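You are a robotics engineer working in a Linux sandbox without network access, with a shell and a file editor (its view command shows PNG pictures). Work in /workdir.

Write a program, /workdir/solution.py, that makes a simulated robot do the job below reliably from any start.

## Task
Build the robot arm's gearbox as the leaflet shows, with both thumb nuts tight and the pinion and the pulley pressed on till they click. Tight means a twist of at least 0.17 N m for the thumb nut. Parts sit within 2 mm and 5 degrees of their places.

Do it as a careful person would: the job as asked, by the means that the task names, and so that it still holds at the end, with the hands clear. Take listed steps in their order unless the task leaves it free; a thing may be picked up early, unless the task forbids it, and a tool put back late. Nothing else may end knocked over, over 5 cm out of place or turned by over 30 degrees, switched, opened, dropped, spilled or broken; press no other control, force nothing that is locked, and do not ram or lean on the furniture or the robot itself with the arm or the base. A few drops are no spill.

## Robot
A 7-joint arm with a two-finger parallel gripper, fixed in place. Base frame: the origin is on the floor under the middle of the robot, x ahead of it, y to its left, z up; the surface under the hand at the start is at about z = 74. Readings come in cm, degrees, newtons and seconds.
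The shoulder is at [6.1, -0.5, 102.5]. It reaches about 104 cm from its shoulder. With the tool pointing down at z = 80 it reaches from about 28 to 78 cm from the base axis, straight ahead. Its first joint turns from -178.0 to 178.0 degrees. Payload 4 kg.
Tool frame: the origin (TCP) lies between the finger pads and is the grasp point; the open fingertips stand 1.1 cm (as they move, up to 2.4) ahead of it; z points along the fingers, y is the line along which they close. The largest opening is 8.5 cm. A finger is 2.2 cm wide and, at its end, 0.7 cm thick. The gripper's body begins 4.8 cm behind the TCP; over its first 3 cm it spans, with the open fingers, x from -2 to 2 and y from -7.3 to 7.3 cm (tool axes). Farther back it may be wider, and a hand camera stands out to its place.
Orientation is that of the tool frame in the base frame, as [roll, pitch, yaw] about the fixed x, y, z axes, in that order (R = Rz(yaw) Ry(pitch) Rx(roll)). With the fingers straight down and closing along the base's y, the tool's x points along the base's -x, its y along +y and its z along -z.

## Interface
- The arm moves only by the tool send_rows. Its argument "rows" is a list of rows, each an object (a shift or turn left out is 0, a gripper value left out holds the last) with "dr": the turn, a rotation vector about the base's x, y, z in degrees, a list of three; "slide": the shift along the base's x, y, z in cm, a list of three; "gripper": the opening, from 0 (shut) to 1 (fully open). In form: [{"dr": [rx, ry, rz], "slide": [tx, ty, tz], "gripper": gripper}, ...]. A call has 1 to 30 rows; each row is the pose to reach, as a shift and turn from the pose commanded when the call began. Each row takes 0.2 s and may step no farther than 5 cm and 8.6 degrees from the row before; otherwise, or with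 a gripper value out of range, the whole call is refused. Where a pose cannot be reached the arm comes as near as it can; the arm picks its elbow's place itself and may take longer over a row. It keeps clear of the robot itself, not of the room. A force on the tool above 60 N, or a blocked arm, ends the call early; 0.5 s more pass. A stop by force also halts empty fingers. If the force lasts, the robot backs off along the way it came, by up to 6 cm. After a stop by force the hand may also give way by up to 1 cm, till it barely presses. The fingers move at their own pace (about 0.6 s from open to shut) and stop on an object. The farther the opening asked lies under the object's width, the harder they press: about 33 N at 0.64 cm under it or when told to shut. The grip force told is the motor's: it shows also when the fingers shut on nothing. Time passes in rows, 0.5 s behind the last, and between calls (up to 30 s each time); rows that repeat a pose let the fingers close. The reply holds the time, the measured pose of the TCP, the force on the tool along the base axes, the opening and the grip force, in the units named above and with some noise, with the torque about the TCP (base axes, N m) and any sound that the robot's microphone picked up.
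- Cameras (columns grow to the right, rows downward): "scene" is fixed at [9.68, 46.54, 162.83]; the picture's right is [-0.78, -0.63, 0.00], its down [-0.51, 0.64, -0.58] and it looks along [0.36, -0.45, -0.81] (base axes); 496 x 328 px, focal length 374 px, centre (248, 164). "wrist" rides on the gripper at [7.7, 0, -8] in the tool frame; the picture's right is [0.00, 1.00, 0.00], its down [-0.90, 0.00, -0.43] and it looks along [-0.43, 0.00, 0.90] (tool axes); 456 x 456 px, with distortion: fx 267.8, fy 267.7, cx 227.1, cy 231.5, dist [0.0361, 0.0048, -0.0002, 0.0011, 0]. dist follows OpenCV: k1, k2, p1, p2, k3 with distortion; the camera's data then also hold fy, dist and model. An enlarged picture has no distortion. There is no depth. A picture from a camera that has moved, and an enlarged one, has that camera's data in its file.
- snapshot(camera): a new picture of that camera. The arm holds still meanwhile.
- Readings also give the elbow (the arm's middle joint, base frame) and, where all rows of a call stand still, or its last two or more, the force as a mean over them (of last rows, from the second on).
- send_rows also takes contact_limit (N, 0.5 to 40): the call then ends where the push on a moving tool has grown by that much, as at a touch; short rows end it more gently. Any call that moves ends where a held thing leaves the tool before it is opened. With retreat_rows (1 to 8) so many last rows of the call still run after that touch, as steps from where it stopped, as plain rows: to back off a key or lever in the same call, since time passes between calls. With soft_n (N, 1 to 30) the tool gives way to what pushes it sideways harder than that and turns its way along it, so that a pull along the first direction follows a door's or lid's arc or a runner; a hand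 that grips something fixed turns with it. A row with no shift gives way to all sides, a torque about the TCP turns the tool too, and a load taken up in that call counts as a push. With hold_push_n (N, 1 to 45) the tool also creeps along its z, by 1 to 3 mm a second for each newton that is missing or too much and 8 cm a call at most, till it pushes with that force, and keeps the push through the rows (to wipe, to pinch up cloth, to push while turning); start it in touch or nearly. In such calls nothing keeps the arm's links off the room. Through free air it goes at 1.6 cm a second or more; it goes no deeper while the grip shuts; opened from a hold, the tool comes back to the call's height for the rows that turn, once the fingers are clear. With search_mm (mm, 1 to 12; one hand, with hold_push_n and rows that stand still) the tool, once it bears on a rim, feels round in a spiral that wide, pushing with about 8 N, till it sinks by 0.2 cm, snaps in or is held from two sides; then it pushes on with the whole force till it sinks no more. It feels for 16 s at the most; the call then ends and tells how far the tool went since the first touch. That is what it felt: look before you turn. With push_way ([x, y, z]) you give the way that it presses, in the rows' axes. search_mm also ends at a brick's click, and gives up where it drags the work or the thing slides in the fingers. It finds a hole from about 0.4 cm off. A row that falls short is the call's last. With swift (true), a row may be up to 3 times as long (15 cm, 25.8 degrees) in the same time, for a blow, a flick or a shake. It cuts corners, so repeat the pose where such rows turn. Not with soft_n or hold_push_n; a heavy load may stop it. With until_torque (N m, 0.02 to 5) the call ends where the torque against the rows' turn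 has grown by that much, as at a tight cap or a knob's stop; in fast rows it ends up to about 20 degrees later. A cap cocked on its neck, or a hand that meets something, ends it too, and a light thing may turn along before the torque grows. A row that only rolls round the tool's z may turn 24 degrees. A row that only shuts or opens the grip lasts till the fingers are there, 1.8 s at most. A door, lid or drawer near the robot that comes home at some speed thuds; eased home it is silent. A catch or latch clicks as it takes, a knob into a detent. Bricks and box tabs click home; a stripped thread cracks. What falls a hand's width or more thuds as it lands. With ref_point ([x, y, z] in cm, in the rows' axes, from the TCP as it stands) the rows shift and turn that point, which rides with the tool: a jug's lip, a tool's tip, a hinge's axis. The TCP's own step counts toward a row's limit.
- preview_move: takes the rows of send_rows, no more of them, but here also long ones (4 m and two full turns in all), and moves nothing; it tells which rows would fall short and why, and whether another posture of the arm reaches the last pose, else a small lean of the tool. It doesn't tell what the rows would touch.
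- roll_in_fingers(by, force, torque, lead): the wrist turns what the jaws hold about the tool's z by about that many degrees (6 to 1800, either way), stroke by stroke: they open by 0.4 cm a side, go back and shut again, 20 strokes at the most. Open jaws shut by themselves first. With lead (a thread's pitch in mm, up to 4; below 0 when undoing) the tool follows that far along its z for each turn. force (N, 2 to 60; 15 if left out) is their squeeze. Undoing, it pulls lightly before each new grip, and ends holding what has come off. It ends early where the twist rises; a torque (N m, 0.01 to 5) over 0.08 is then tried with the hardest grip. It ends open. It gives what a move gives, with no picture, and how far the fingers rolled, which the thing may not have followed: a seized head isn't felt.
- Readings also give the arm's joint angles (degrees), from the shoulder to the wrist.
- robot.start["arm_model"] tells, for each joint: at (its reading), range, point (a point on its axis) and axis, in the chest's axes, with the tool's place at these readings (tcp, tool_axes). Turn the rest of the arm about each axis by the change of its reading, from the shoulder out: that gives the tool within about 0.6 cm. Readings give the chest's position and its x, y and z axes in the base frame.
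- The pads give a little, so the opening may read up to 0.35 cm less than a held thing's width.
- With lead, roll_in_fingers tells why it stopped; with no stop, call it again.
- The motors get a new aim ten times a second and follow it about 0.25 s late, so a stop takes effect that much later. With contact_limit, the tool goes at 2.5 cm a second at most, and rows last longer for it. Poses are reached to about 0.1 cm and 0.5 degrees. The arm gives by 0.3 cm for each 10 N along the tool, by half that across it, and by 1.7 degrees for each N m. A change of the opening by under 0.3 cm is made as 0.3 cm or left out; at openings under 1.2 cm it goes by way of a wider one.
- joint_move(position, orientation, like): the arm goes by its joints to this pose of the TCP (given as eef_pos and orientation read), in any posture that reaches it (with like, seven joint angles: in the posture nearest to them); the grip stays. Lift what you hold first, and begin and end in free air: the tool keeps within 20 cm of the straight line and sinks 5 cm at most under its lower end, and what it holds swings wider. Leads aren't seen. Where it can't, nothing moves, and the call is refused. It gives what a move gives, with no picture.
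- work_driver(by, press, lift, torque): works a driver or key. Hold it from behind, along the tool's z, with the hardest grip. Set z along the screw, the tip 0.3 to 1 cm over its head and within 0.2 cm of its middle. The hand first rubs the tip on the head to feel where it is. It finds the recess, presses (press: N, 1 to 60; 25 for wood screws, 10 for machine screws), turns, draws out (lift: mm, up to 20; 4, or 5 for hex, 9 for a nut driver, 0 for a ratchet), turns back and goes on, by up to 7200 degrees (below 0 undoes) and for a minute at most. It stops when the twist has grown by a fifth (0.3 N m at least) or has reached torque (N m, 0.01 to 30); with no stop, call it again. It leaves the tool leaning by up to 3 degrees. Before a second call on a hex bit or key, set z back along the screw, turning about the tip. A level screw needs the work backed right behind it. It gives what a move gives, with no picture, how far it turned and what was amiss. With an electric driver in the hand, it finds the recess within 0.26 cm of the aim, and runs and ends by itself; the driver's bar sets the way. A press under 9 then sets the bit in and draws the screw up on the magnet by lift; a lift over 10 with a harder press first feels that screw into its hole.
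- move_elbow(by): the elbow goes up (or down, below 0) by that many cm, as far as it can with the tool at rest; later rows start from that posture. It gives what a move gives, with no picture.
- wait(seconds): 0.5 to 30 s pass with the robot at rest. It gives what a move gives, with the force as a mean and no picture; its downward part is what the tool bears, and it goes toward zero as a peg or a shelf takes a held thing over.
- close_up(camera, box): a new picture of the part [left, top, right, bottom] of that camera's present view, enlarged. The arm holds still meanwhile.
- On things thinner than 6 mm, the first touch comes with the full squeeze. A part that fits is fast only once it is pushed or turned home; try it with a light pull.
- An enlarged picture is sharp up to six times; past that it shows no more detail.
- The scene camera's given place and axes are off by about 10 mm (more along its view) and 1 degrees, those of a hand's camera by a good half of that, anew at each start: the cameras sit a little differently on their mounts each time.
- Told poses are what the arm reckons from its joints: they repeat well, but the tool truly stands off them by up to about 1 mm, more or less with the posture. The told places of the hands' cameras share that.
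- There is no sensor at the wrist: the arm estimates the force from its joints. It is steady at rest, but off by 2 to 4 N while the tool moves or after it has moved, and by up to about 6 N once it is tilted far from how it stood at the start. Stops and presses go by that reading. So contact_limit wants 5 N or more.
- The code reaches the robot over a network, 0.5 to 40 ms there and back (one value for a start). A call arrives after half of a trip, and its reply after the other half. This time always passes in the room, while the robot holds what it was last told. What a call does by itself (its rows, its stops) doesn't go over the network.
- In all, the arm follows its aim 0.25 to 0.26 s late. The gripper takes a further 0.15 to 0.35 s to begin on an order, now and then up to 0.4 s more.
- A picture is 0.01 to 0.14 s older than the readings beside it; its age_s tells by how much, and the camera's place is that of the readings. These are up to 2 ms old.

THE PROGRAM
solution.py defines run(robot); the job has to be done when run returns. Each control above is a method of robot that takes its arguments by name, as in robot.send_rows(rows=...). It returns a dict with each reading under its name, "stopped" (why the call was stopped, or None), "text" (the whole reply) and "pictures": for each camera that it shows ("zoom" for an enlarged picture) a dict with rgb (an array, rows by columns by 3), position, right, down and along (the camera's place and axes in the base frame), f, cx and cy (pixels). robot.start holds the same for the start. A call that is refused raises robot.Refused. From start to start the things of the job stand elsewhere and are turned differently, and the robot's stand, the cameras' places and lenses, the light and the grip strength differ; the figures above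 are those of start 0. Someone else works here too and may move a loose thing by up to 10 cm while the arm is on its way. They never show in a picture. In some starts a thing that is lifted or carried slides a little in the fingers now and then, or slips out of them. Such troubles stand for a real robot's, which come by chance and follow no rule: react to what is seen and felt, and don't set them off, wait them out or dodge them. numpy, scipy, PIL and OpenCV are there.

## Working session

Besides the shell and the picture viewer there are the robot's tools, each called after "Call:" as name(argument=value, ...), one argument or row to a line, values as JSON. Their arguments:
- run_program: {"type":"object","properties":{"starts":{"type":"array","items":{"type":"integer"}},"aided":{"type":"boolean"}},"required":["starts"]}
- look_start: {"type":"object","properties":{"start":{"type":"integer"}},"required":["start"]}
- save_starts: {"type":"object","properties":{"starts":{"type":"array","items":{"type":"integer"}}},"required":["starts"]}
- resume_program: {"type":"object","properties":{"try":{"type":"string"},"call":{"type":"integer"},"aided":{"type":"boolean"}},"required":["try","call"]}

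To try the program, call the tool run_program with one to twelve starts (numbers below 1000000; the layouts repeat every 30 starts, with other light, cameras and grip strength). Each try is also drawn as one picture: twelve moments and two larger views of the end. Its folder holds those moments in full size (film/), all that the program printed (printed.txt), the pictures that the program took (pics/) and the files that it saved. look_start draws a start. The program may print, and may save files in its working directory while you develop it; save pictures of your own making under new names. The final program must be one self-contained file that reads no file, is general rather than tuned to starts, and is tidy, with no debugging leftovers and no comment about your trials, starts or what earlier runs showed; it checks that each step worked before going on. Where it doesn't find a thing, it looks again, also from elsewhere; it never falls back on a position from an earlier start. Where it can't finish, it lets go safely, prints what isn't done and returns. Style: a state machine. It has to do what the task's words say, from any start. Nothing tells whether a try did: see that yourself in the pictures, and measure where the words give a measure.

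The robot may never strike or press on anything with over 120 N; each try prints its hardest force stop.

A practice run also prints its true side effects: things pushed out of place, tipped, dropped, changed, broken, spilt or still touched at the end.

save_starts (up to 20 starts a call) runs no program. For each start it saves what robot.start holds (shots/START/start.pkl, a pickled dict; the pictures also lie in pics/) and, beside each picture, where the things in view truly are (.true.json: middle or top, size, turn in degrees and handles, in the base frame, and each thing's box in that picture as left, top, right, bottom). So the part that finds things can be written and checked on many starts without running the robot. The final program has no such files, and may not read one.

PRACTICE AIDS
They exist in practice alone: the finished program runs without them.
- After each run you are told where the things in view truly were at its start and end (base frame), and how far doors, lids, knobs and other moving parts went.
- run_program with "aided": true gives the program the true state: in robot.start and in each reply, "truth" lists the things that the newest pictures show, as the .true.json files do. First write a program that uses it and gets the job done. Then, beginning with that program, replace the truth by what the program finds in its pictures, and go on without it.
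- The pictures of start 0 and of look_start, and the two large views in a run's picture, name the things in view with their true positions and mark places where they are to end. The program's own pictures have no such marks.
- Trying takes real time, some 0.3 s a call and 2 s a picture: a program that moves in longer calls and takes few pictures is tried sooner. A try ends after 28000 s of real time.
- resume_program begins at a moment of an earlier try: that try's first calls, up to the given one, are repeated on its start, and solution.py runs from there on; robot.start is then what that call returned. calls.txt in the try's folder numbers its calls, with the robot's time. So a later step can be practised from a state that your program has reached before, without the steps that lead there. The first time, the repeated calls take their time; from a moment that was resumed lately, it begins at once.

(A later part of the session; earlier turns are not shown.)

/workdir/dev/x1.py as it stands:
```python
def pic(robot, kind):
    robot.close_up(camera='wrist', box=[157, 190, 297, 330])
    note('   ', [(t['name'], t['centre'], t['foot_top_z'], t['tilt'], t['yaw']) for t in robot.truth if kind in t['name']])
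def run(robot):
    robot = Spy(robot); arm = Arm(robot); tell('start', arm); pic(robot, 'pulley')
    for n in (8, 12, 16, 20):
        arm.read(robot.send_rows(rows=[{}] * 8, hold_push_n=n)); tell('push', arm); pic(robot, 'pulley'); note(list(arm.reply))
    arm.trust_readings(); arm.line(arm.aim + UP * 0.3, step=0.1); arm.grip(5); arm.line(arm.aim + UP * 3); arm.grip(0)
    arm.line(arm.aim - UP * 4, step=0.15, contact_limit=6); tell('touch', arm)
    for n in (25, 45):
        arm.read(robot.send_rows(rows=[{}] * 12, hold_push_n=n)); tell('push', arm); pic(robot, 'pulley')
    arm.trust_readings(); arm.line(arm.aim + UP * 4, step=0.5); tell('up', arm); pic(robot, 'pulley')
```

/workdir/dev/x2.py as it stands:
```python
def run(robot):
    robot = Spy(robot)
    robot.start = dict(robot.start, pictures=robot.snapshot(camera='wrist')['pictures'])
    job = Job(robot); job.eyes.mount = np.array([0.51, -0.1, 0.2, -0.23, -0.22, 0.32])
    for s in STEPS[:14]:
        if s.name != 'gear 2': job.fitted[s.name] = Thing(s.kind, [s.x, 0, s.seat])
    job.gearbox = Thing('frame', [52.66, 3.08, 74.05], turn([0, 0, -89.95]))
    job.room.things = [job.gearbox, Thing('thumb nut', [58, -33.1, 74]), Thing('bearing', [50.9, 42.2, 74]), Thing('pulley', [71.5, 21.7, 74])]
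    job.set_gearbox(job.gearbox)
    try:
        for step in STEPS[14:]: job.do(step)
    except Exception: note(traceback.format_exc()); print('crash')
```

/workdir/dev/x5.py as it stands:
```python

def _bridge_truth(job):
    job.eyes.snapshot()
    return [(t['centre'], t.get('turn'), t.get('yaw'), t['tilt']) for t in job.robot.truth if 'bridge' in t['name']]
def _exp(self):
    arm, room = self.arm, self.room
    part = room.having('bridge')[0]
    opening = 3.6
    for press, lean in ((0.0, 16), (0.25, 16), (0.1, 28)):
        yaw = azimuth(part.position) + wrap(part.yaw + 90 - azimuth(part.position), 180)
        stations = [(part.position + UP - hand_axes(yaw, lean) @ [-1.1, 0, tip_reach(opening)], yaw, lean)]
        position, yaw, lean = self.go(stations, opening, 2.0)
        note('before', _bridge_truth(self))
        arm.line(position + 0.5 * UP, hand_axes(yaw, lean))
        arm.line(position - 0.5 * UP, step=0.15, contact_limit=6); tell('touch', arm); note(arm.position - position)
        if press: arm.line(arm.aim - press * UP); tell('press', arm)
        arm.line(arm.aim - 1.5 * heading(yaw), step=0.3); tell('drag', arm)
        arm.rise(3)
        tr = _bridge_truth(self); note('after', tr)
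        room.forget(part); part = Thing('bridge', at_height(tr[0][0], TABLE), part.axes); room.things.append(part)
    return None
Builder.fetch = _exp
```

```bash
cd /workdir/dev; sed -n 1541,2087p ../solution.py | head -c 29500
```

```text
        undone = self.doubts + [step.name for step in STEPS if step.name not in self.fitted]
        print("Not done: " + ", ".join(undone) if undone else "The gearbox is built.")

    # ---- helpers

    @property
    def step(self):
        return STEPS[len(self.fitted)] if len(self.fitted) < len(STEPS) else None

    @property
    def span(self):
        return 2 * SHAPES[self.step.kind].ball[1] + 1

    def holding(self):
        return self.load is not None and abs(self.arm.width - self.width) < 0.3

    def fit_to_insert(self):
        """Whether the part sits in the fingers so that it can go in."""
        least, most = (-24, 48) if self.step.kind == "axle" else (-12, 12)
        return (least < upright_lean(self.load) < most and abs(self.load.axes[1, 2]) < 0.06
                and abs(self.width - GRIPS[self.step.kind][1]) < 0.3
                and self.can_lay(0 if self.load.axes[0, 0] > 0 else 180))

    def held(self):
        return self.load.carried_by(Thing("fingers", self.arm.position, self.arm.axes, shape=Shape()))

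    def reach(self, station, opening=None, height=0.0):
        """Goes to a station, or that high over it, if there is a way."""
        arm, (position, yaw, lean) = self.arm, station
        end = within_reach(position + height * UP, yaw, lean) if height else station
        route = self.room.route(arm.station, end, arm.width if opening is None else opening, self.load)
        if route:
            if opening is not None and opening < arm.width - 1:
                arm.grip(opening)
            if not arm.swing(route, opening) or arm.twisted:
                raise Trouble(arm.stopped or "the arm left its posture")
            arm.lift_elbow()
        return bool(route)

    def go(self, stations, opening=None, height=0.0):
        """Goes to the first of the stations that can be reached; gives it."""
        for station in stations:
            if self.reach(station, opening, height):
                return station
        raise Trouble("the hand has no way to its place")

    def approach(self, part, height):
        """Goes over the best grasp of a part that can be reached; gives it, or None."""
        grasps = self.room.grasps(part, lambda yaw: self.can_lay(yaw - part.yaw))
        return next((grasp for grasp in grasps if self.reach(grasp.station, grasp.opening, height)), None)

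    def set_gearbox(self, pose):
        self.room.forget(self.gearbox)
        self.gearbox = Thing("frame", pose.position, pose.axes, pose.score,
                             Assembly([Thing("frame", np.zeros(3)), *self.fitted.values()]))
        self.room.things.append(self.gearbox)

    def work_yaw(self):
        """The hand's yaw over the gearbox: the fingers close across it."""
        around = azimuth(self.gearbox.world([self.step.x, 0, 0]))
        return around + wrap(self.gearbox.yaw - around, 180)

    def can_lay(self, yaw):
        """Whether the wrist can turn a part that is held at this yaw to it into line with the gearbox."""
        return self.step.kind != "bridge" or abs(wrap(self.gearbox.yaw + yaw - azimuth(self.gearbox.position))) < 148

    def look_from(self, lookout):
        around, out, lean = lookout
        self.go([(at_height(SHOULDER + out * heading(around), TABLE + 36), around, lean)],
                None if self.load else FULL_OPENING)
        view = self.eyes.snapshot()
        if self.load:
            view.blind |= view.cover([self.held()], 4)
        return view

    def views_of(self, point, span):
        """Enlarged pictures of a point from three sides."""
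        eyes, stands, views = self.eyes, [], []
        for way, lean in itertools.product(range(-120, 121, 30), (0, 12, 24, 36)):
            axes = hand_axes(azimuth(point) + way, lean)
            eye = point - 25 * axes @ eyes.tilt[:, 2]
            hidden = any(thing.shape.hides(thing.local([point + 0.5 * UP]), thing.local(eye))[0]
                         for thing in self.room.having("frame", "leaflet"))
            stands.append((eye, 20 * hidden + abs(way) / 100 + lean / 6,
                           (eye - axes @ eyes.place, azimuth(point) + way, lean)))
        for _ in range(3):
            others = [view.eye for view in views] or [point]
            stands.sort(key=lambda stand: stand[1] - min(12, *(apart(stand[0], other) for other in others)))
            if any(self.reach(station, FULL_OPENING) for _, _, station in stands):
                views.append(eyes.zoom(point, span))
        return views

    def examine(self, point, without):
        """The step's part, if it stands or lies anyhow near the point."""
        kind = self.step.kind
        known = [piece for thing in self.room.things if thing.kind != "unknown" and thing is not without
                 for piece in thing.pieces() if apart(piece.middle, point) < piece.shape.ball[1] + self.span + 4]
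        levels = [TABLE] + [thing.position[2] + ledge for thing in known for ledge in LEDGES.get(thing.kind, ())
                            if (np.abs(thing.local(point)[:2]) < thing.shape.boxes[1].max(0)[:2] + 3).all()]
        views = self.views_of(point, self.span + 6)
        if len(views) < 2:
            return None
        part = find_fallen(views, kind, point, [level for level in levels if abs(level + 1 - point[2]) < 2.5], known)
        return part if part.score > LIKELY else None

    def suspects(self, near):
        """Looks round, first near a point, and gives each place worth examining with what seems to stand there."""
        kind, room = self.step.kind, self.room
        for count, lookout in enumerate(([] if near is None else lookouts_near(near)) + LOOKOUTS + MORE_LOOKOUTS):
            before, view = room.having(kind), self.look_from(lookout)
            if kind in ("bridge", "axle"):
                self.find_large_things([view])
            self.take_stock(view, 1.8 if count < 3 else 1.3)
            yield from [(thing.middle, thing) for thing in room.having(kind) if thing not in before]
            known = [thing for thing in room.things if thing.kind != "unknown"]
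            yield from [(point, None) for point in tinted_spots(view, kind, known)]
            tops = [piece.world([x, 0, LEDGES[piece.kind][0] + 1]) for thing in known for piece in thing.pieces()
                    if piece.kind in LEDGES for x in ((-3, 3) if piece.kind == "rack" else (-7.5, -2.5, 2.5, 7.5))]
            if near is not None:
                yield from [(point, None) for point in sorted(tops, key=lambda top: apart(top, near))
                            if apart(point, near) < (8 if count < 2 else 25)]
        yield from [(point, None) for point in tops]

    def find_large_things(self, views):
        """Looks for the bridge and for the rack with its axles, as far as they are still wanted."""
        room = self.room
        for kind, top in (("bridge", 1.0), ("rack", 1.8)):
            if kind in self.fitted:
                continue
            others = [thing for thing in room.having("frame", "leaflet", "bridge") if thing.kind != kind]
            thing = find_flat(views, Thing(kind, np.zeros(3)), top, others)
            if thing.score > 0.44 and not any(apart(thing.middle, old.middle) < 0.5 for old in room.having(kind)):
                room.forget(*room.having(kind))
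                room.things.append(thing)
                if kind == "rack" and "axle 3" not in self.fitted:
                    room.forget(*room.having("axle"))
                    room.things += [Thing("axle", thing.world([x, 0, RACK_FLOOR])) for x in RACK_SLOTS]

    def take_stock(self, view, least=1.8):
        """Looks closely at all that stands out in a view from here and is not known yet."""
        room = self.room
        known = [thing for thing in room.things if thing.kind != "unknown"]
        for point, width, strength in find_spots(view, known):
            if strength < least or not view.shows(view.project(point), 12):
                continue
            if any(apart(thing.middle, point) < RADII[thing.kind] + 0.8 for thing in room.having(*LOOKS)):
                continue
            close = self.eyes.zoom(point, 9.0) if width < 7 else None
            thing = identify(close, point) if close else None
            if thing and any(apart(other.middle, thing.middle) < 1.0 for other in room.having(*LOOKS)):
                continue
            if not thing and strength > 2.5 and width > 1.2 and apart(point, SHOULDER) > 34:
                thing = Thing("unknown", at_height(point, TABLE), shape=Shape().drum(0.55 * width, 0, min(width, 12)))
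            if thing:
                room.forget(*[other for other in room.having("unknown") if apart(other.position, thing.position) < 2.5])
                room.things.append(thing)

    def see_load(self, screens=()):
        """Fits the held part in a picture, for it may have slid. Gives it and the fingers."""
        view = self.eyes.zoom(self.held().middle, self.span + 1)
        hand = self.eyes.hand(view, self.arm.width)
        screens, level = [hand, *screens], hand_axes(self.arm.yaw)
        expected = self.load.carried_by(hand)
        sunk = match(view, [expected.moved(-UP * depth) for depth in np.arange(-0.8, 1.6, 0.08)], 0.02, screens)
        held, sunk = (refine([view], guess, SINKING, level, screens) for guess in (expected, sunk))
        if sunk.score > 1.12 * held.score:
            held = sunk
        if held.score < 0.72 * self.load.score:
            pads = hand.world([0, 0, tip_reach(self.arm.width) - 0.5])
            askew = match(view, [guess.moved(-UP * depth, hand.axes[:, 1] * pitch, pads)
                                 for guess in (expected, held) for depth in (-0.4, 0, 0.4, 0.8)
                                 for pitch in range(-24, 25, 4)], 0.6, screens)
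            for _ in range(2):
                askew = refine([view], askew, (1, 0.3, 0.1, 0.5, 8, 10), level, screens)
            if askew.score > 1.2 * held.score:
                held = askew
        self.load = held.relative_to(hand)
        return held, hand

    def see_gearbox(self, view, screens):
        box = match(view, [self.gearbox], 0.6, screens)
        box = refine([view], box, (0.5, 0.5, 0, 0, 0, 0.15), screens=screens)
        return box

    def see_placed(self, aside):
        """The placed part, fitted in a picture from one side, and the gearbox in that picture."""
        step, yaw = self.step, self.work_yaw()
        self.go([(at_height(self.placed.position, CARRY_HEIGHT + 2.5) + side * heading(yaw + 90), yaw, 0)
                 for side in (aside, -aside, 0)], FULL_OPENING)
        view = self.eyes.zoom(self.placed.middle, self.span + 3)
        hand = self.eyes.hand(view, self.arm.width)
        box = self.see_gearbox(view, [hand, self.placed])
        placed, screens, fits = Thing(step.kind, box.world([step.x, 0, step.seat]), self.placed.axes), [hand, box], []
        for heights in ([0.0], np.arange(0.25, 2, 0.125)):
            seen = match(view, [guess.moved(UP * z) for guess in spins(placed) for z in heights], 0.03, screens)
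            fits.append(refine([view], seen, (0.02, 0.02, 1, 1, 1, 10), screens=screens,
                               prior=placed.moved(twist=UP * wrap(seen.yaw - placed.yaw))))
        seen = phase_small_teeth(view, fits[int(fits[1].score > 1.25 * fits[0].score)], screens)
        seen = refine([view], seen, (0.01, 0.01, 0.01, 0, 0, 2), screens=screens)
        shifted = refine([view], match(view, [seen], 0.12, screens), (0.05, 0.05, 0.01, 0, 0, 2), screens=screens)
        seen.score = max(seen.score, shifted.score)
        return seen, box

    def seated(self, yaw):
        """The step's part as it is to sit."""
        return Thing(self.step.kind, self.gearbox.world([self.step.x, 0, self.step.seat]), turn(UP * yaw))

    def over_seat(self):
        """How high the held part stands over its seat."""
        return self.held().position[2] - self.goal.position[2]

    # ---- states

    def survey(self):
        arm, room = self.arm, self.room
        around, out, lean = LOOKOUTS[0]
        arm.unfold(at_height(SHOULDER + out * heading(around), TABLE + 36), around, lean)
        lookouts = LOOKOUTS + (MORE_LOOKOUTS if self.setbacks else [])
        views = [self.look_from(lookout) for lookout in lookouts]
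        frame = find_frame(views)
        room.things = [frame] if frame else []
        frame = frame and self.eyes.calibrate(frame, room)
        if not frame:
            raise Trouble("the frame was not found")
        for view in views:
            view.remount(self.eyes.mount)
        room.things = find_leaflet(views)
        self.set_gearbox(frame)
        self.find_large_things(views)
        for lookout in lookouts:
            self.take_stock(self.look_from(lookout))
        return self.fetch

    def fetch(self):
        """Goes over the step's part and makes sure where it stands."""
        parts = self.room.having(self.step.kind)
        if not parts:
            return self.search
        self.part = part = min(parts, key=lambda thing: (not thing.toppled, apart(thing.middle, self.gearbox.position)))
        if part.toppled:
            return self.pick
        if not self.approach(part, HEIGHTS[part.kind] + 4):
            return self.shove
        view = self.eyes.zoom(part.middle, self.span + 2)
        screens = [self.eyes.hand(view, self.arm.width), *self.room.having("rack", "frame")]
        self.part = locate(view, part, 1.2, screens)
        self.room.forget(part)
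        if likeness(view, self.part) < 0.55:
            self.missed_at = None if part.kind == "axle" and len(parts) > 1 else part.position
            raise Trouble(f"the {part.kind} is not where it was")
        self.room.things.append(self.part)
        return self.pick

    def search(self):
        """Looks for the step's part where it went missing, and then all over the table."""
        room, near, self.missed_at, examined, finds = self.room, self.missed_at, None, [], []
        for point, seeming in self.suspects(near):
            if not seeming and any(np.linalg.norm(point - other) < 2.0 for other in examined):
                continue
            examined.append(point)
            part = self.examine(point, seeming) or seeming
            room.forget(seeming)
            if part:
                far = near is None or apart(part.middle, near) > 20
                failures = sum(apart(part.middle, old.middle) < 1.5 for old in self.finds)
                finds.append(((0.7 if part is seeming else part.score) - 0.08 * far - 0.07 * failures, part))
                if finds[-1][0] > LIKELY:
                    break
        if not finds:
            self.setbacks += 4
            raise Trouble(f"the {self.step.kind} is nowhere to be seen")
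        part = max(finds, key=lambda find: find[0])[1]
        room.forget(*[thing for thing in room.having("unknown")
                      if apart(thing.position, part.middle) < part.shape.ball[1] + 1.5])
        room.things.append(part)
        self.finds.append(part)
        return self.fetch

    def shove(self):
        """Drags a part that the fingers cannot get round to a freer place, with their tips on its top."""
        arm, part = self.arm, self.part
        self.room.forget(part)
        self.missed_at = part.middle
        for (position, yaw, lean), shift in self.room.shoves(part):
            if self.reach((position, yaw, lean), 0, 2.0):
                if arm.line(position + 0.6 * UP, hand_axes(yaw, lean), step=0.4, contact_limit=10):
                    arm.line(position - 0.5 * UP, step=0.15, contact_limit=6)
                    arm.line(arm.aim - 0.2 * UP)
                    arm.line(arm.aim + shift, step=0.3, contact_limit=12)
                    self.missed_at = part.middle + shift
                arm.rise(2.5)
                break
        raise Trouble(f"the fingers could not get round the {part.kind}")

    def pick(self):
        arm, part = self.arm, self.part
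        grasp = self.approach(part, part.top - part.floor + 0.7 - (0 if part.toppled else GRIPS[part.kind][0]))
        if not grasp:
            return self.shove
        position, yaw, lean = grasp.station
        self.room.forget(part)
        self.missed_at = part.middle
        if not arm.line(position, hand_axes(yaw, lean), step=0.4, contact_limit=10):
            raise Trouble(f"the fingers met something at the {part.kind}")
        arm.grip(0)
        if abs(arm.width - grasp.width) > (0.3 if part.toppled else 0.2):
            raise Trouble(f"the fingers missed the {part.kind}")
        view = self.eyes.zoom(part.middle, self.span + 1)
        hand = self.eyes.hand(view, arm.width)
        screens = [hand, *self.room.having("rack")]
        held = part.moved(-hand.axes[:, 1] * hand.local(part.middle)[1])
        held = refine([view], match(view, spins(held), 0.15, screens), FIRM_GRIP, hand_axes(yaw), screens)
        self.load, self.width = held.relative_to(hand), arm.width
        self.missed_at, self.goal, self.finds = None, None, []
        if not arm.rise(3.0 if part.floor < TABLE + 1 else max(CARRY_HEIGHT - part.floor, 3.0)):
            raise Trouble(f"the {part.kind} did not come up")
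        return self.set_down if part.toppled else self.aim

    def set_down(self):
        """Puts the held part down on a free place, upright if the hand can lean that far, for a better grip."""
        arm, room = self.arm, self.room
        position, yaw, lean = self.go(room.free_stands(self.load, self.width, arm.position), height=2.0)
        if self.held().tilt < 3 and abs(lean) < 30:
            self.see_load()
            position, yaw, lean = self.go(room.free_stands(self.load, self.width, self.held().position), height=2.0)
        arm.line(position + 0.6 * UP, hand_axes(yaw, lean), step=0.5, contact_limit=10)
        arm.line(position - 0.3 * UP, step=0.1, contact_limit=6)
        part = self.held().foot_down()
        self.let_go()
        if part.tilt < 3:
            room.things.append(Thing(part.kind, at_height(part.position, TABLE), turn(UP * part.yaw)))
        else:
            self.missed_at = part.middle
        self.setbacks += 1
        return self.withdraw if self.setbacks > SETBACKS else self.fetch if part.tilt < 3 else self.search

    def let_go(self):
        """Opens the fingers and lifts them over the part."""
        arm = self.arm
        top = self.held().top if self.load else arm.position[2]
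        arm.grip(self.width + JAW_ROOM)
        self.load = None
        arm.rise(max(top - arm.position[2] + tip_reach(arm.width), 0) + 1.5, 0.5)

    def aim(self):
        """Carries the part over the gearbox and measures it and its peg from one stand."""
        arm, step = self.arm, self.step
        if not self.fit_to_insert():
            return self.set_down
        yaw, x = self.work_yaw(), step.x
        aside = -heading(yaw) * max(RADII[step.kind] + 0.9 - (CARRY_HEIGHT - TABLE - step.entry) / 2, 0)
        if step.kind == "bridge":
            yaw = self.gearbox.yaw + (0 if self.load.axes[0, 0] > 0 else 180)
            aside, x = 4.2 * heading(yaw + 90), STUDS[1] * np.sign(self.load.axes[0, 0])
        lean = upright_lean(self.load)
        foot = at_height(self.gearbox.world([step.x, 0, 0]) + aside, CARRY_HEIGHT)
        self.go([(foot - hand_axes(yaw, lean) @ self.load.position, yaw, lean)])
        held, hand = self.see_load()
        if not self.fit_to_insert():
            return self.set_down
        view = self.eyes.zoom(self.gearbox.world([x, 0, step.entry]), 12 if step.kind == "bridge" else 7)
        box = peg = self.see_gearbox(view, [hand, held])
        if box.score < 0.22 and not self.gearbox_sought:
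            return self.find_gearbox
        self.gearbox_sought = False
        if step.peg != "frame":
            expected = self.fitted.get(step.peg) or Thing(step.peg, [x, 0, step.entry])
            others = [thing.carried_by(box) for thing in self.fitted.values() if thing is not expected]
            peg = refine([view], expected.carried_by(box), (0.1, 0.1, 0, 0, 0, 0), screens=[hand, held, *others])
        self.set_gearbox(box)
        spin = 0.0
        if step.meshes:
            mate = self.fitted[step.meshes].yaw / TOOTH_PITCH["pinion"]
            spin = wrap(box.yaw + 180 + (0.5 - mate) * TOOTH_PITCH[step.kind] - held.yaw, TOOTH_PITCH[step.kind])
        elif step.kind == "bridge":
            spin = wrap(box.yaw - held.yaw)
        seat = at_height(peg.position, box.position[2] + step.seat) + arm.position - hand.position
        self.goal = Thing(step.kind, seat, turn(UP * (held.yaw + spin)))
        self.clicks, self.fastenings, self.fast = arm.clicks, 0, False
        return self.insert

    def find_gearbox(self):
        """Finds the gearbox anew after it has been moved."""
        views = [self.look_from(lookout) for lookout in lookouts_near(self.gearbox.position)]
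        box = find_moved(views, self.gearbox, self.room.having("leaflet", "bridge"))
        if box.score > 0.25:
            self.set_gearbox(box)
        self.gearbox_sought = True
        raise Trouble("the gearbox was not where it had been")

    def insert(self):
        """Lowers the part by touch, feeling for the hole or the teeth's gaps where it bears."""
        arm, step, goal = self.arm, self.step, self.goal
        yaw, lean = arm.yaw + wrap(goal.yaw - self.held().yaw), upright_lean(self.load)
        axes, offset = hand_axes(yaw, lean if abs(lean) > 1.5 else 0.0), np.zeros(3)
        for height in (CARRY_HEIGHT - goal.position[2], step.entry - step.seat + 1.0, step.entry - step.seat + 0.4):
            foot = goal.position + height * UP
            if not arm.line(foot - axes @ self.load.position + offset, axes, step=1.0, contact_limit=12):
                raise Trouble(f"the {step.kind} met something on its way down")
            offset += 0.6 * at_height(foot - self.held().position, 0)
        for attempt, twist in enumerate((0, 5, -10, 13, -16)):
            overrun = 0.3 if step.slide == 0 or step.kind == "thumb nut" else 0.0
            arm.line(arm.aim - (self.over_seat() - step.slide + overrun) * UP, step=0.15, contact_limit=6)
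            if not self.holding():
                raise Trouble(f"the {step.kind} slipped out")
            near = 0.4 if step.pressed else step.slide + (0.15 if step.meshes or attempt == 0 else 0.3)
            if self.over_seat() < near:
                break
            if step.meshes and self.over_seat() < 1.6 and not step.pressed:
                arm.line(arm.aim + 0.2 * UP, turn(UP * (twist or 2)) @ arm.aim_axes)
            elif attempt < 2:
                arm.push(10, search_mm=3)
                if self.over_seat() < step.slide + 0.3:
                    break
        most = 0.6 if step.pressed else step.slide + 0.3
        if self.over_seat() > most:
            self.see_load([self.gearbox])
        if self.over_seat() > most:
            raise Trouble(f"the {step.kind} does not go home")
        self.placed = self.seated(self.held().yaw)
        if step.kind == "thumb nut":
            arm.grip(self.width + JAW_ROOM)
            self.load = None
        else:
            self.let_go()
        return self.fasten

    def fasten(self):
        """Makes the placed part fast if it is to be."""
        step = self.step
        self.fast |= self.arm.clicks > self.clicks if step.pressed else not step.fastened
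        if self.fast or self.fastenings == 3:
            return self.check
        self.fastenings += 1
        return self.press if step.pressed else self.tighten

    def press(self):
        """Presses the part with the shut fingertips till it clicks."""
        arm, top = self.arm, self.goal.position + (HEIGHTS[self.step.kind] + tip_reach(0)) * UP
        if apart(arm.position, top) > 1.0:
            self.go([(top, self.work_yaw(), 0)], height=4.0)
        arm.line(top + 1.5 * UP, hand_axes(arm.yaw))
        arm.grip(0)
        arm.line(arm.aim - 2.0 * UP, step=0.15, contact_limit=6)
        for force in (25, 35, 45):
            if arm.clicks == self.clicks:
                arm.push(force, 14)
        for _ in range(2):
            if arm.clicks == self.clicks:
                arm.follow([(arm.aim - 0.15 * UP, arm.aim_axes)] * 4)
        arm.rise(3.5, 0.5)
        if arm.clicks == self.clicks:
            raise Trouble(f"the {self.step.kind} does not click")
        return self.fasten

    def tighten(self):
        """Runs the nut down its thread till the twist is reached, and gives it a last firm turn."""
        arm, (tips, width) = self.arm, GRIPS["thumb nut"]
        seated = self.goal.position + (tips + tip_reach(width)) * UP
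        if np.linalg.norm(arm.position - seated) > 1.5:
            self.go([(seated, self.work_yaw(), 0)], width + JAW_ROOM, 2.5)
            arm.line(seated + 0.3 * UP, step=0.3, contact_limit=10)
        for _ in range(6):
            arm.line(at_height(seated, max(arm.position[2], seated[2])), hand_axes(arm.yaw))
            arm.read(self.robot.roll_in_fingers(by=1800, force=15, torque=NUT_TORQUE, lead=1.0))
            arm.trust_readings()
            self.fast = "torque" in (arm.stopped or "")
            if self.fast:
                arm.line(at_height(arm.position, seated[2]), hand_axes(arm.yaw + LAST_TURN))
                arm.grip(0)
                self.fast = abs(arm.width - width) < 0.2
                arm.follow([(arm.aim, turn(-UP * angle) @ arm.aim_axes) for angle in range(1, LAST_TURN + 1)])
                break
        self.let_go()
        if not self.fast:
            raise Trouble("the thumb nut does not get tight")
        return self.fasten

    def inspect(self):
        """Looks whether a part that left the fingers over its peg has slid onto it."""
        self.placed = self.seated(self.goal.yaw)
        seen, _ = self.see_placed(3.5)
        if edge_likeness(seen) > 0.6:
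            return self.fasten
        self.placed = self.goal = None
        return self.search

    def check(self):
        """Looks whether the part sits at home, from a second side if the first leaves doubt.

        A part that was felt to go fast is never pulled at again, for the gearbox would come with it.
        """
        step = self.step
        for aside in (3.5, -3.5):
            seen, box = self.see_placed(aside)
            there, proud = edge_likeness(seen) > 0.55, seen.position[2] - box.position[2] - step.seat
            home = there and proud < 0.35
            if home:
                break
        self.placed = self.missed_at = None
        if home or step.fastened and self.fast:
            if not (home and self.fast):
                self.doubts.append(f"{step.name} ({'not felt to be fast' if home else 'not seen at home'})")
            self.fitted[step.name] = Thing(step.kind, [step.x, 0, step.seat], turn(UP * (seen.yaw - box.yaw)))
            self.set_gearbox(box)
            self.setbacks, self.goal, self.finds = 0, None, []
            return self.fetch if self.step else self.withdraw
        if not there:
            self.missed_at = seen.position
            raise Trouble(f"the {step.kind} is not at its place")
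        self.room.things.append(seen)
        raise Trouble(f"the {step.kind} stands proud")

    def recover(self):
        """Gets the hand into free air and takes the step up again."""
        arm = self.arm
        arm.trust_readings()
        if self.gearbox is None:
            return self.survey if self.setbacks <= 3 else None
        if self.load is not None and not self.holding():
            self.missed_at, self.load = self.held().middle, None
        if self.setbacks % 5 == 0:
            self.room.forget(*self.room.having("unknown"))
        if self.load is None and arm.reply["finger_force"] > 5:
            arm.grip(arm.width + JAW_ROOM)
        low = self.held().floor if self.load else arm.position[2] - tip_reach(arm.width)
        if low < CARRY_HEIGHT - 1:
            arm.rise(CARRY_HEIGHT - low if apart(arm.position, SHOULDER) < 64 else 3.0)
        if arm.twisted:
            around = azimuth(arm.position)
            arm.line(at_height(SHOULDER + 46 * heading(around), TABLE + 38))
            arm.unfold(at_height(SHOULDER + 46 * heading(around), TABLE + 38), around, 10)
        if not self.step or self.setbacks > SETBACKS:
            return self.set_down if self.load else self.withdraw
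        if self.load or self.placed:
            return self.aim if self.load else self.fasten
        if self.missed_at is None:
            return self.fetch
        return self.inspect if self.goal and apart(self.missed_at, self.goal.position) < 0.6 else self.search

    def withdraw(self):
        around = azimuth(self.arm.position)
        self.go([(at_height(SHOULDER + 40 * heading(around), TABLE + 34), around, 0)])


def run(robot):
    Builder(robot).run()
```

```bash
cd /workdir/dev; grep -n -A5 "def see_gearbox" p7_job.py; head -3 p7_job.py; tail -3 p6_survey.py | cat -A | cut -c1-80; cd ../runs; ls 030_start35 | grep -v -E "^s[0-9]|^e[0-9]"; sed -n 358,368p 030_start35/calls.txt | cut -c1-220; grep -n -E "^\[36[0-5]\]" 030_start35/log.txt | cut -c1-200
```

```text
273:    def see_gearbox(self, view, screens):
274-        box = match(view, [self.gearbox], 0.6, screens)
275-        box = refine([view], box, (0.5, 0.5, 0, 0, 0, 0.15), screens=screens)
276-        note("box", self.gearbox.local(box.position), box.yaw - self.gearbox.yaw, box.score)  # DBG
277-        return box
278-

# ---------------------------------------------------------------- the job

            if misfit < 1.7 and 20 < apart(point, SHOULDER) < 92:$
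                spots.append((misfit, point))$
    return [point for _, point in sorted(spots, key=lambda spot: spot[0])[:3]]$
calls.txt
film
film.png
log.txt
pics
printed.txt
replies.txt
solution.py
358 666.0 s roll_in_fingers
359 666.8 s send_rows
360 714.7 s roll_in_fingers
361 715.8 s send_rows
362 717.0 s send_rows
363 720.7 s send_rows
364 721.8 s send_rows
365 723.9 s send_rows
366 725.4 s send_rows
367 725.4 s close_up
368 727.9 s send_rows
283:[360] roll [56.54 17.17 88.01] F [-0.7  0.9 -0.5] M [-0.03, -0.12, -0.02] w 3.24 ['fingers rolled: 373.0', 'strokes: 5', 'stopped: the twist at the wrist rose to the torque asked for']
284:[360]     [0.08 0.01 0.25]
285:[363] last turn [56.55 17.16 87.82] F [ 0.5 -0.4  1.2] M [0.06, 0.13, 0.05] w 2.16 []
286:[365] -- fasten thumb nut 1
287:[365] -- check thumb nut 1
```

```bash
cd /workdir/dev; cat dbg.py | head -80; cd ../runs; for d in 030_start*; do grep -E "tight|last turn" $d/log.txt | cut -c1-160; done | head -40
```

```text
# ---- DBG
import os, time, traceback
np.set_printoptions(precision=2, suppress=True, linewidth=200)
_LOG = open('log.txt', 'w') if not globals().get('OFFLINE') else None
_CALLS = [0]
TRUTH = {}
def note(*a):
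    s = ' '.join(('%.2f' % x) if isinstance(x, (float, np.floating)) else str(x) for x in a)
    if _LOG: _LOG.write('[%d] %s\n' % (_CALLS[0], s)); _LOG.flush()
    else: print(s)
def sketch(tag, view, things, screens=()):
    if not _LOG: return
    im = np.clip(255 * (view.rgb / 255.) ** 0.8, 0, 255).astype(np.uint8).copy()
    for t in things:
        if t is None: continue
        for u in view.project(t.edges(view.eye, screens)[0]):
            if abs(u).max() < 3000: cv2.circle(im, (int(round(u[0])), int(round(u[1]))), 1, (255, 0, 255), -1)
    cv2.imwrite('s%03d_%s.jpg' % (_CALLS[0], tag.replace(' ', '_')), im[:, :, ::-1])
class Spy:
    def __init__(self, robot):
        self._r = robot; self.start = robot.start; self.Refused = robot.Refused; self._truth(robot.start)
        self._f = open('replies.txt', 'w')
    def _truth(self, r):
        self.truth = r.get('truth') or []
        for t in self.truth: TRUTH[(t['name'], tuple(t['centre']))] = t
    def __getattr__(self, name):
        f = getattr(self._r, name)
        def call(**k):
            _CALLS[0] += 1
            r = f(**k); self._truth(r)
            short = {a: (b if a != 'rows' else (len(b), {c: np.round(d, 2).tolist() for c, d in b[-1].items()})) for a, b in k.items()}
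            lines = [l for l in r['text'].split('\n') if not l.startswith(('chest', 'elbow'))]
            self._f.write('[%d] %s %s\n    %s\n' % (_CALLS[0], name, short, ' | '.join(lines))); self._f.flush()
            return r
        return call
KIND = {'motor pinion': 'pinion', 'steel axle': 'axle', 'ball bearing': 'bearing', 'belt pulley': 'pulley', 'gearbox frame': 'frame', 'gearbox bridge': 'bridge', 'axle rack': 'rack'}
def tell(tag, arm):
    t = arm.reply['text']; extra = [l for l in t.split('\n') if not l.startswith(('clock','eef','orient','force','mean','moment','width','finger_f','joint','elbow','chest'))]
    note(tag, arm.position, 'F', arm.force, 'M', arm.reply['moment'], 'w', arm.width, extra)
def truth_of(job):
    if not job.step: return ''
    out = []
    for t in job.robot.truth:
        if KIND.get(t['name'], t['name']) == job.step.kind:
            c = np.array(t['centre'])
            out.append((t['centre'], t['tilt']) + ((job.gearbox.local(c).round(1).tolist(),) if job.gearbox is not None and apart(c, job.gearbox.position) < 13 else ()))
    return 'T ' + str(out)
def dump_exam(job, views, kind, point, levels, known):
    import pickle
    T = [t for t in job.robot.truth if KIND.get(t['name'], t['name']) == kind]
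    vs = [dict(png=cv2.imencode('.png', v.rgb)[1], f=v.focal[0], fy=v.focal[1], cx=v.centre[0], cy=v.centre[1], dist=v.dist, position=v.eye,
               right=v.axes[:, 0], down=v.axes[:, 1], along=v.axes[:, 2]) for v in views]
    pickle.dump((vs, kind, point, levels, [(t.kind, t.position, t.axes) for t in known], T), open('e%03d.pkl' % _CALLS[0], 'wb'))
[354] -- tighten thumb nut 1
[363] last turn [56.55 17.16 87.82] F [ 0.5 -0.4  1.2] M [0.06, 0.13, 0.05] w 2.16 []
[383] -- tighten thumb nut 2
[392] last turn [39.35 23.72 87.72] F [ 0.6 -1.   1.5] M [0.07, 0.07, 0.08] w 2.13 []
[353] -- tighten thumb nut 1
[362] last turn [45.7  27.61 87.72] F [-0.2  1.5 -1.4] M [-0.39, -0.05, 0.12] w 2.13 []
[382] -- tighten thumb nut 2
[391] last turn [46.2   9.1  87.73] F [-0.1 -0.1 -2.4] M [-0.03, 0.15, 0.12] w 2.13 []
[344] -- tighten thumb nut 1
[353] last turn [57.57 34.62 87.91] F [ 0.  -0.2 -0.7] M [0.05, -0.04, 0.29] w 2.11 []
[373] -- tighten thumb nut 2
[382] last turn [39.22 35.85 87.94] F [-0.9 -0.1 -0.2] M [-0.09, -0.18, 0.22] w 2.11 []
[354] -- tighten thumb nut 1
[363] last turn [52.34 22.22 87.8 ] F [-0.8 -1.1 -0.7] M [0.03, 0.04, 0.09] w 2.16 []
[396] -- tighten thumb nut 2
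[405] last turn [52.61  3.67 87.79] F [-0.7 -3.1 -0.5] M [0.63, 0.09, 0.16] w 2.12 []
[353] -- tighten thumb nut 1
[362] last turn [53.14  7.74 87.77] F [ 0.1  0.8 -0.5] M [-0.3, -0.15, 0.03] w 2.13 []
[382] -- tighten thumb nut 2
[391] last turn [42.33 22.56 87.84] F [0.  2.2 1.2] M [-0.47, -0.16, 0.11] w 2.13 []
[380] -- tighten thumb nut 1
[389] last turn [57.47 32.17 87.71] F [ 1.2 -0.3 -0.3] M [-0.07, -0.06, 0.33] w 2.12 []
[409] -- tighten thumb nut 2
[418] last turn [57.45 13.68 87.77] F [-1.  -0.7  1.1] M [0.1, -0.03, 0.32] w 2.12 []
[352] -- tighten thumb nut 1
[361] last turn [52.42  7.21 87.81] F [-0.2  0.2  0.1] M [0.12, -0.18, 0.0] w 2.11 []
[381] -- tighten thumb nut 2
[390] last turn [ 52.52 -11.32  87.78] F [ 1.3  2.4 -0.8] M [-0.21, 0.26, 0.13] w 2.11 []
[368] -- tighten thumb nut 1
[377] last turn [52.52 33.84 87.71] F [-0.7  1.5  0.1] M [-0.06, -0.3, -0.04] w 2.16 []
[397] -- tighten thumb nut 2
[406] last turn [34.21 36.12 87.7 ] F [-0.7 -1.8  0.5] M [-0.28, -0.1, -0.02] w 2.16 []
```

```bash
cd /workdir/runs; grep -A1 -E "^\[(358|359|360|361|362|363|364)\]" 030_start35/replies.txt | cut -c1-700; grep -n "DBG" ../dev/p7_job.py | sed -n 1,60p | grep -E "roll|turn"; grep -n -B2 -A22 "def tighten" ../dev/p7_job.py; ls ../dev
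```

```text
[358] roll_in_fingers {'by': 1800, 'force': 15, 'torque': 0.2, 'lead': 1.0}
    clock: 666.0 | eef_pos: [56.55, 17.18, 88.04] | orientation: [-179.9, 0.8, 179.1] | force: [-1.8, -1.3, -0.2] | mean force: [-1.79, -1.31, -0.22] | moment: [0.2, -0.26, -0.03] | width: 3.24 | finger_force: 0.0 | joint angles: [44.4, 44.4, 45.9, 84.1, -33.4, 65.0, -173.7] | fingers rolled: 900.0 | strokes: 6
[359] send_rows {'rows': (1, {'slide': [-0.09, -0.02, 0.0], 'dr': [0.11, 0.8, -0.0]})}
    clock: 666.8 | eef_pos: [56.52, 17.21, 88.09] | orientation: [179.9, -0.1, 179.2] | force: [-1.1, -1.2, 1.0] | moment: [0.25, -0.11, 0.0] | width: 3.24 | finger_force: 0.0 | joint angles: [44.5, 45.2, 47.3, 83.2, -34.7, 66.9, -172.7] | joints allow a turn about the tool's z of: [20.0, -360.0]
[360] roll_in_fingers {'by': 1800, 'force': 15, 'torque': 0.2, 'lead': 1.0}
    clock: 714.7 | eef_pos: [56.54, 17.17, 88.01] | orientation: [-179.9, 0.5, -25.6] | force: [-0.7, 0.9, -0.5] | mean force: [-0.68, 0.77, -0.35] | moment: [-0.03, -0.12, -0.02] | width: 3.24 | finger_force: 0.0 | joint angles: [22.3, 39.1, 6.7, 81.9, -5.5, 59.6, -39.9] | fingers rolled: 373.0 | strokes: 5 | stopped: the twist at the wrist rose to the torque asked for
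[361] send_rows {'rows': (3, {'slide': [0.0, 0.0, -0.25], 'dr': [-0.25, -0.45, 16.0]})}
    clock: 715.8 | eef_pos: [56.54, 17.16, 87.81] | orientation: [179.9, 0.1, -9.4] | force: [-0.4, -1.7, -2.2] | moment: [0.33, -0.11, 0.03] | width: 3.24 | finger_force: 0.0 | joint angles: [20.3, 39.1, 2.8, 82.2, -2.0, 58.9, -26.5] | joints allow a turn about the tool's z of: [190.0, -240.0]
[362] send_rows {'rows': (1, {'gripper': 0.0})}
    clock: 717.0 | eef_pos: [56.55, 17.17, 87.82] | orientation: [179.9, 0.1, -9.5] | force: [-0.2, -1.8, -2.1] | mean force: [-0.29, -1.68, -2.12] | moment: [0.41, -0.11, -0.03] | width: 2.19 | finger_force: 46.1 | joint angles: [20.3, 39.1, 2.8, 82.2, -2.0, 58.9, -26.5] | joints allow a turn about the tool's z of: [190.0, -240.0]
[363] send_rows {'rows': (16, {'slide': [0.0, 0.0, 0.0], 'dr': [0.0, -0.0, -16.0]})}
    clock: 720.7 | eef_pos: [56.55, 17.16, 87.82] | orientation: [-180.0, 0.2, -25.2] | force: [0.5, -0.4, 1.2] | moment: [0.06, 0.13, 0.05] | width: 2.16 | finger_force: 45.7 | joint angles: [22.5, 39.1, 6.8, 82.3, -5.2, 58.9, -39.8] | joints allow a turn about the tool's z of: [170.0, -260.0]
[364] send_rows {'rows': (1, {'gripper': 0.42})}
    clock: 721.8 | eef_pos: [56.56, 17.16, 87.82] | orientation: [-180.0, 0.2, -25.2] | force: [0.4, -0.3, 1.2] | mean force: [0.34, -0.3, 1.17] | moment: [0.03, 0.11, -0.05] | width: 3.51 | finger_force: 0.1 | joint angles: [22.5, 39.1, 6.8, 82.3, -5.2, 58.9, -39.8] | joints allow a turn about the tool's z of: [170.0, -260.0]
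579:            tell("roll", arm); note("   ", arm.position - seated)  # DBG
586:                tell("last turn", arm)  # DBG
664:    try: return Builder(robot).run()  # DBG
665:    except Exception: return note(traceback.format_exc()), print('CRASH')  # DBG
566-        return self.fasten
567-
568:    def tighten(self):
569-        """Runs the nut down its thread till the twist is reached, and gives it a last firm turn."""
570-        arm, (tips, width) = self.arm, GRIPS["thumb nut"]
571-        seated = self.goal.position + (tips + tip_reach(width)) * UP
572-        if np.linalg.norm(arm.position - seated) > 1.5:
573-            self.go([(seated, self.work_yaw(), 0)], width + JAW_ROOM, 2.5)
574-            arm.line(seated + 0.3 * UP, step=0.3, contact_limit=10)
575-        for _ in range(6):
576-            arm.line(at_height(seated, max(arm.position[2], seated[2])), hand_axes(arm.yaw))
577-            arm.read(self.robot.roll_in_fingers(by=1800, force=15, torque=NUT_TORQUE, lead=1.0))
578-            arm.trust_readings()
579-            tell("roll", arm); note("   ", arm.position - seated)  # DBG
580-            self.fast = "torque" in (arm.stopped or "")
581-            if self.fast:
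582-                arm.line(at_height(arm.position, seated[2]), hand_axes(arm.yaw + LAST_TURN))
583-                arm.grip(0)
584-                self.fast = abs(arm.width - width) < 0.2
585-                arm.follow([(arm.aim, turn(-UP * angle) @ arm.aim_axes) for angle in range(1, LAST_TURN + 1)])
586-                tell("last turn", arm)  # DBG
587-                break
588-        self.let_go()
589-        if not self.fast:
590-            raise Trouble("the thumb nut does not get tight")
V0.pkl
bak1
bak2
build.sh
c1.py
c2.py
cal.pkl
d0.py
d1.py
dbg.py
e1.py
e2.py
e3.py
e4.py
e5.py
ed.py
f1.py
f2.py
f3.py
g1.py
g2.py
k1.py
m1.py
mont.py
p0_base.py
p1_arm.py
p2_shapes.py
p3_vision.py
p4_eyes.py
p5_room.py
p6_survey.py
p7_job.py
sk.py
t1.py
t10.py
t11.py
t12.py
t2.py
t3.py
t4.py
t5.py
t6.py
t7.py
t8.py
t9.py
tl.py
x1.py
x2.py
x3.py
x4.py
x5.py
x6.py
x7.py
xlib.py
```

```bash
cd /workdir/dev; grep -l -E "roll_in_fingers|until_torque" *.py; for f in x1.py x2.py x3.py x5.py; do echo "== $f"; grep -n -E "roll_in|until_torque|moment|torque" $f | cut -c1-200 | head -12; done; ls ../runs | head -60 | tr '\n' ' '
```

```text
m1.py
p7_job.py
== x1.py
== x2.py
== x3.py
== x5.py
002_start1 003_start0 004_start0 005_start0 006_start0 007_start15 008_start10 008_start15 008_start17 008_start4 008_start8 008_start9 009_start0 010_start0 011_start0 012_start0 013_start0 014_start15 014_start2 014_start4 015_start1 015_start15 015_start2 015_start3 015_start4 015_start5 015_start6 015_start7 016_start11 016_start13 016_start17 016_start9 017_start10 017_start12 017_start8 018_start1 018_start11 018_start15 018_start17 018_start19 018_start3 018_start6 018_start9 019_start3 019_start33 020_start1 021_start1 022_start1 023_start1 024_start17 025_start0 025_start10 025_start12 025_start13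 025_start14 025_start16 025_start18 025_start2 025_start3 025_start6 
```

```bash
cd /workdir/dev; cat m1.py | head -70; cd ../runs; for d in 00[3-9]* 01[0-3]*; do n=$(grep -c -E "roll_in" $d/calls.txt); echo "$d roll calls $n; $(grep -c until_torque $d/solution.py)"; done
```

```text
AXLE_FOOT = 5.0
AXLE_TOP = AXLE_FOOT + 5.8
@dataclass
class Step:
    name: str
    kind: str
    x: float
    seat: float
    peg: str
    entry: float
    drop: float = 0.0
    meets: str = None
    finish: str = None

STEPS = [
    Step("pinion", "pinion", MOTOR, BOSS, "shaft", MOTOR_TOP, finish="press"),
    Step("axle 1", "axle", AXLES[0], AXLE_FOOT, "hole", BOSS),
    Step("axle 2", "axle", AXLES[1], AXLE_FOOT, "hole", BOSS),
    Step("axle 3", "axle", AXLES[2], AXLE_FOOT, "hole", BOSS),
    Step("gear 1", "double gear", AXLES[0], BOSS, "axle 1", AXLE_TOP, meets="pinion"),
    Step("spacer 2", "short spacer", AXLES[1], BOSS, "axle 2", AXLE_TOP, drop=0.9),
    Step("spacer 3", "long spacer", AXLES[2], BOSS, "axle 3", AXLE_TOP),
    Step("gear 2", "double gear", AXLES[1], BOSS + 1.2, "axle 2", AXLE_TOP, meets="gear 1"),
    Step("spacer 1", "short spacer", AXLES[0], BOSS + 2.3, "axle 1", AXLE_TOP),
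    Step("output gear", "output gear", AXLES[2], BOSS + 2.4, "axle 3", AXLE_TOP, meets="gear 2"),
    Step("pillar 1", "pillar", STUDS[0], PLATE, "stud", STUD_TOP),
    Step("pillar 2", "pillar", STUDS[1], PLATE, "stud", STUD_TOP),
    Step("bridge", "bridge", 0.0, PLATE + 3.7, "studs", STUD_TOP),
    Step("nut 1", "thumb nut", STUDS[0], PLATE + 4.7, "stud", STUD_TOP, finish="screw"),
    Step("nut 2", "thumb nut", STUDS[1], PLATE + 4.7, "stud", STUD_TOP, finish="screw"),
    Step("bearing", "bearing", AXLES[2], PLATE + 4.2, "output gear", BOSS + 5.1),
    Step("pulley", "pulley", AXLES[2], BOSS + 5.2, "output gear", BOSS + 6.4, finish="press"),
]
GRIPS = {"pinion": (0.3, 2.2), "axle": (2.8, 0.8), "double gear": (1.25, 2.2), "output gear": (1.3, 1.64),
         "short spacer": (0.3, 1.4), "long spacer": (0.9, 1.4), "pillar": (1.7, 1.7), "bridge": (0.25, 4.8),
         "thumb nut": (0.45, 2.16), "bearing": (0.5, 3.5), "pulley": (0.25, 3.4)}

class Job:
    def __init__(self, robot):
        self.robot = robot; self.arm = Arm(robot); self.eyes = Eyes(robot, self.arm); self.room = Room()
        self.fitted = {}
    def truth_survey(self):
        for x in (0, 124, 248):
            for y in (0, 164): self.robot.close_up(camera='scene', box=[x, y, x + 247, y + 163])
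        self.arm.unfold(at_height(SHOULDER + 40 * heading(0), 108), 0, 10)
        for t in list(TRUTH.values()):
            k = KIND.get(t['name'], t['name'])
            if k in SHAPES and k not in ('hole', 'shaft', 'stud') and not any(o.kind == k and apart(o.position, t['centre']) < 1 for o in self.room.things):
                self.room.things.append(Thing(k, at_height(t['centre'], t['foot_top_z'][0]), turn([0, 0, t['yaw']])))
        note([(t.kind, t.position) for t in self.room.things])
        frame = [t for t in self.room.things if t.kind == 'frame'][0]
        self.gearbox = frame
        self.set_gearbox(self.eyes.calibrate(frame, self.room))
        note('frame', self.gearbox.position, self.gearbox.yaw, 'true', frame.position, frame.yaw)
    def set_gearbox(self, pose):
        self.room.things.remove(self.gearbox)
        self.gearbox = Thing("frame", pose.position, pose.axes, shape=Assembly([Thing("frame", np.zeros(3)), *self.fitted.values()]))
        self.room.things.append(self.gearbox)
    def plan_grasp(self, part):
        tip, width = GRIPS[part.kind]; opening = width + 1.4
        obstacles, body, best = self.room.obstacles([part]), hand_shape(opening), None
        position = part.world([0, 0, tip]) + UP * tip_reach(width)
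        if part.kind == 'bridge': yaws = part.yaw + np.array([0, 180])
        elif part.kind in ('pinion', 'double gear'): yaws = part.yaw + np.arange(0, 360, 36)
        else: yaws = np.arange(0, 360, 10)
        for yaw in yaws:
            axes = hand_axes(yaw)
            if posture(position, axes) is None or posture(position + 5 * UP, axes) is None: continue
            merit = min(self.room.clearance(obstacles, body, position, axes), 1.5) - abs(wrap(yaw - azimuth(position))) / 300
003_start0 roll calls 0; 0
004_start0 roll calls 0; 0
005_start0 roll calls 0; 0
006_start0 roll calls 0; 0
007_start15 roll calls 0; 0
008_start10 roll calls 0; 0
008_start15 roll calls 0; 0
008_start17 roll calls 0; 0
008_start4 roll calls 0; 0
008_start8 roll calls 0; 0
008_start9 roll calls 0; 0
009_start0 roll calls 0; 0
010_start0 roll calls 0; 0
011_start0 roll calls 0; 0
012_start0 roll calls 3; 0
013_start0 roll calls 6; 0
```

```bash
cd /workdir; cat > solution.py <<'EOF'
import numpy as np
def run(robot):
    def turn(deg, tag, n):
        out = []
        for k in range(n):
            r = robot.send_rows(rows=[{"dr": [0, 0, deg]}] * 3)
            out.append((r["orientation"][2], r["moment"][2], r["joint angles"][6]))
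        print(tag, "yaw", [round(a, 2) for a, _, _ in out])
        print(tag, "Mz ", [round(b, 2) for _, b, _ in out])
    print(robot.start["eef_pos"], robot.start["orientation"], robot.start["moment"], robot.start["width"])
    turn(2, "open ccw", 6)
    turn(-2, "open cw", 6)
    robot.send_rows(rows=[{"gripper": 0}])
    turn(-2, "shut cw", 24)
    turn(2, "shut ccw", 36)
    robot.send_rows(rows=[{"gripper": 0.42}])
    turn(2, "open ccw", 4)
    turn(-2, "open cw", 4)
EOF
```

```text
(no output)
```

Call:
resume_program(
  try="030_start35",
  call=361,
  aided=true,
)

```text
start 35: the program ran to its end; ended at 809 s after 82 calls; force stops 0; side effects: none; picture: runs/031_start35/film.png
truly, at the start (base frame, cm): gearbox frame middle [48.0, 20.6, 80.0], turned 159.0 degrees; steel axle middle [54.2, 1.2, 77.3], turned -83.0 degrees; steel axle middle [54.7, -3.2, 77.3], turned -83.0 degrees; steel axle middle [55.2, -7.6, 77.3], turned -83.0 degrees; double gear middle [41.4, 34.4, 75.1], turned 20.0 degrees; double gear middle [63.3, 41.2, 75.1], turned -81.0 degrees; output gear middle [42.7, 57.0, 76.0], turned 149.0 degrees; short spacer middle [62.6, -19.8, 74.6], turned -86.0 degrees; long spacer middle [45.6, -8.2, 75.2], turned 22.0 degrees; pillar middle [69.3, 33.6, 75.8], turned -178.0 degrees; pillar middle [70.0, 1.4, 75.8], turned -172.0 degrees; gearbox bridge middle [71.9, 15.0, 74.5], turned -92.0 degrees; ball bearing middle [60.0, 55.9, 74.5], turned 36.0 degrees; motor pinion middle [53.6, 37.1, 74.7], turned -64.0 degrees; thumb nut middle [64.9, 5.2, 74.7], turned 91.0 degrees; thumb nut middle [53.7, 8.8, 74.7], turned 59.0 degrees
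truly, at the end (base frame, cm): gearbox frame middle [48.0, 20.5, 80.0], turned 159.0 degrees; double gear middle [50.0, 19.7, 81.4], turned -51.0 degrees; double gear middle [46.9, 21.0, 82.6], turned -129.0 degrees; output gear middle [43.7, 22.2, 84.7], turned 69.0 degrees; pillar middle [56.5, 17.1, 82.0], turned 133.0 degrees; pillar middle [39.4, 23.8, 82.0], turned 108.0 degrees; gearbox bridge middle [48.0, 20.5, 84.4], turned 159.0 degrees; ball bearing middle [60.0, 55.9, 74.5], turned 36.0 degrees; thumb nut middle [64.9, 5.2, 74.7], turned 91.0 degrees; thumb nut middle [56.6, 17.2, 85.6], turned 147.0 degrees; belt pulley middle [64.1, 25.5, 74.7], turned -55.0 degrees; axle rack middle [54.7, -3.2, 74.9], turned -83.0 degrees; gearbox leaflet middle [91.9, 21.2, 87.3], turned -89.0 degrees
[56.54, 17.19, 87.8] [179.9, 0.1, -9.4] [0.33, -0.11, 0.03] 3.24
open ccw yaw [-7.3, -5.2, -3.5, -1.6, 0.7, 2.5]
open ccw Mz  [-0.03, 0.02, 0.01, 0.02, -0.03, -0.07]
open cw yaw [0.6, -1.3, -3.1, -5.5, -7.2, -9.2]
open cw Mz  [-0.02, -0.07, -0.06, -0.06, -0.07, -0.11]
shut cw yaw [-11.3, -13.1, -15.0, -17.0, -19.2, -21.0, -23.2, -25.3, -27.2, -28.9, -31.0, -32.7, -35.0, -36.7, -38.9, -40.7, -43.0, -44.7, -46.9, -49.1, -50.8, -53.0, -55.0, -57.0]
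shut cw Mz  [0.07, 0.15, 0.15, 0.09, 0.08, 0.01, -0.07, 0.06, 0.08, 0.11, 0.25, 0.13, 0.22, 0.24, 0.18, 0.19, 0.19, 0.24, 0.21, 0.22, 0.16, 0.25, 0.14, 0.2]
shut ccw yaw [-55.7, -53.6, -51.7, -49.2, -47.5, -45.3, -43.6, -41.6, -39.8, -37.7, -36.0, -33.7, -31.9, -29.7, -27.8, -25.6, -23.6, -21.6, -19.6, -17.7, -15.4, -13.5, -11.3, -9.3, -7.5, -5.4, -3.3, -1.3, 0.6, 2.8, 4.6, 6.4, 8.7, 10.4, 12.7, 14.6]
shut ccw Mz  [-0.16, -0.11, -0.11, 0.03, 0.0, 0.14, 0.04, -0.03, -0.09, -0.1, -0.11, -0.05, -0.03, -0.07, -0.05, -0.15, -0.03, 0.07, -0.03, -0.07, -0.01, -0.06, -0.04, -0.01, -0.04, 0.07, -0.05, -0.03, -0.09, -0.11, -0.1, -0.04, -0.06, -0.11, -0.07, 0.0]
open ccw yaw [16.6, 18.5, 20.8, 22.5]
open ccw Mz  [-0.07, -0.06, -0.09, -0.13]
open cw yaw [20.8, 18.8, 16.8, 14.6]
open cw Mz  [-0.08, -0.04, 0.01, 0.03]
```

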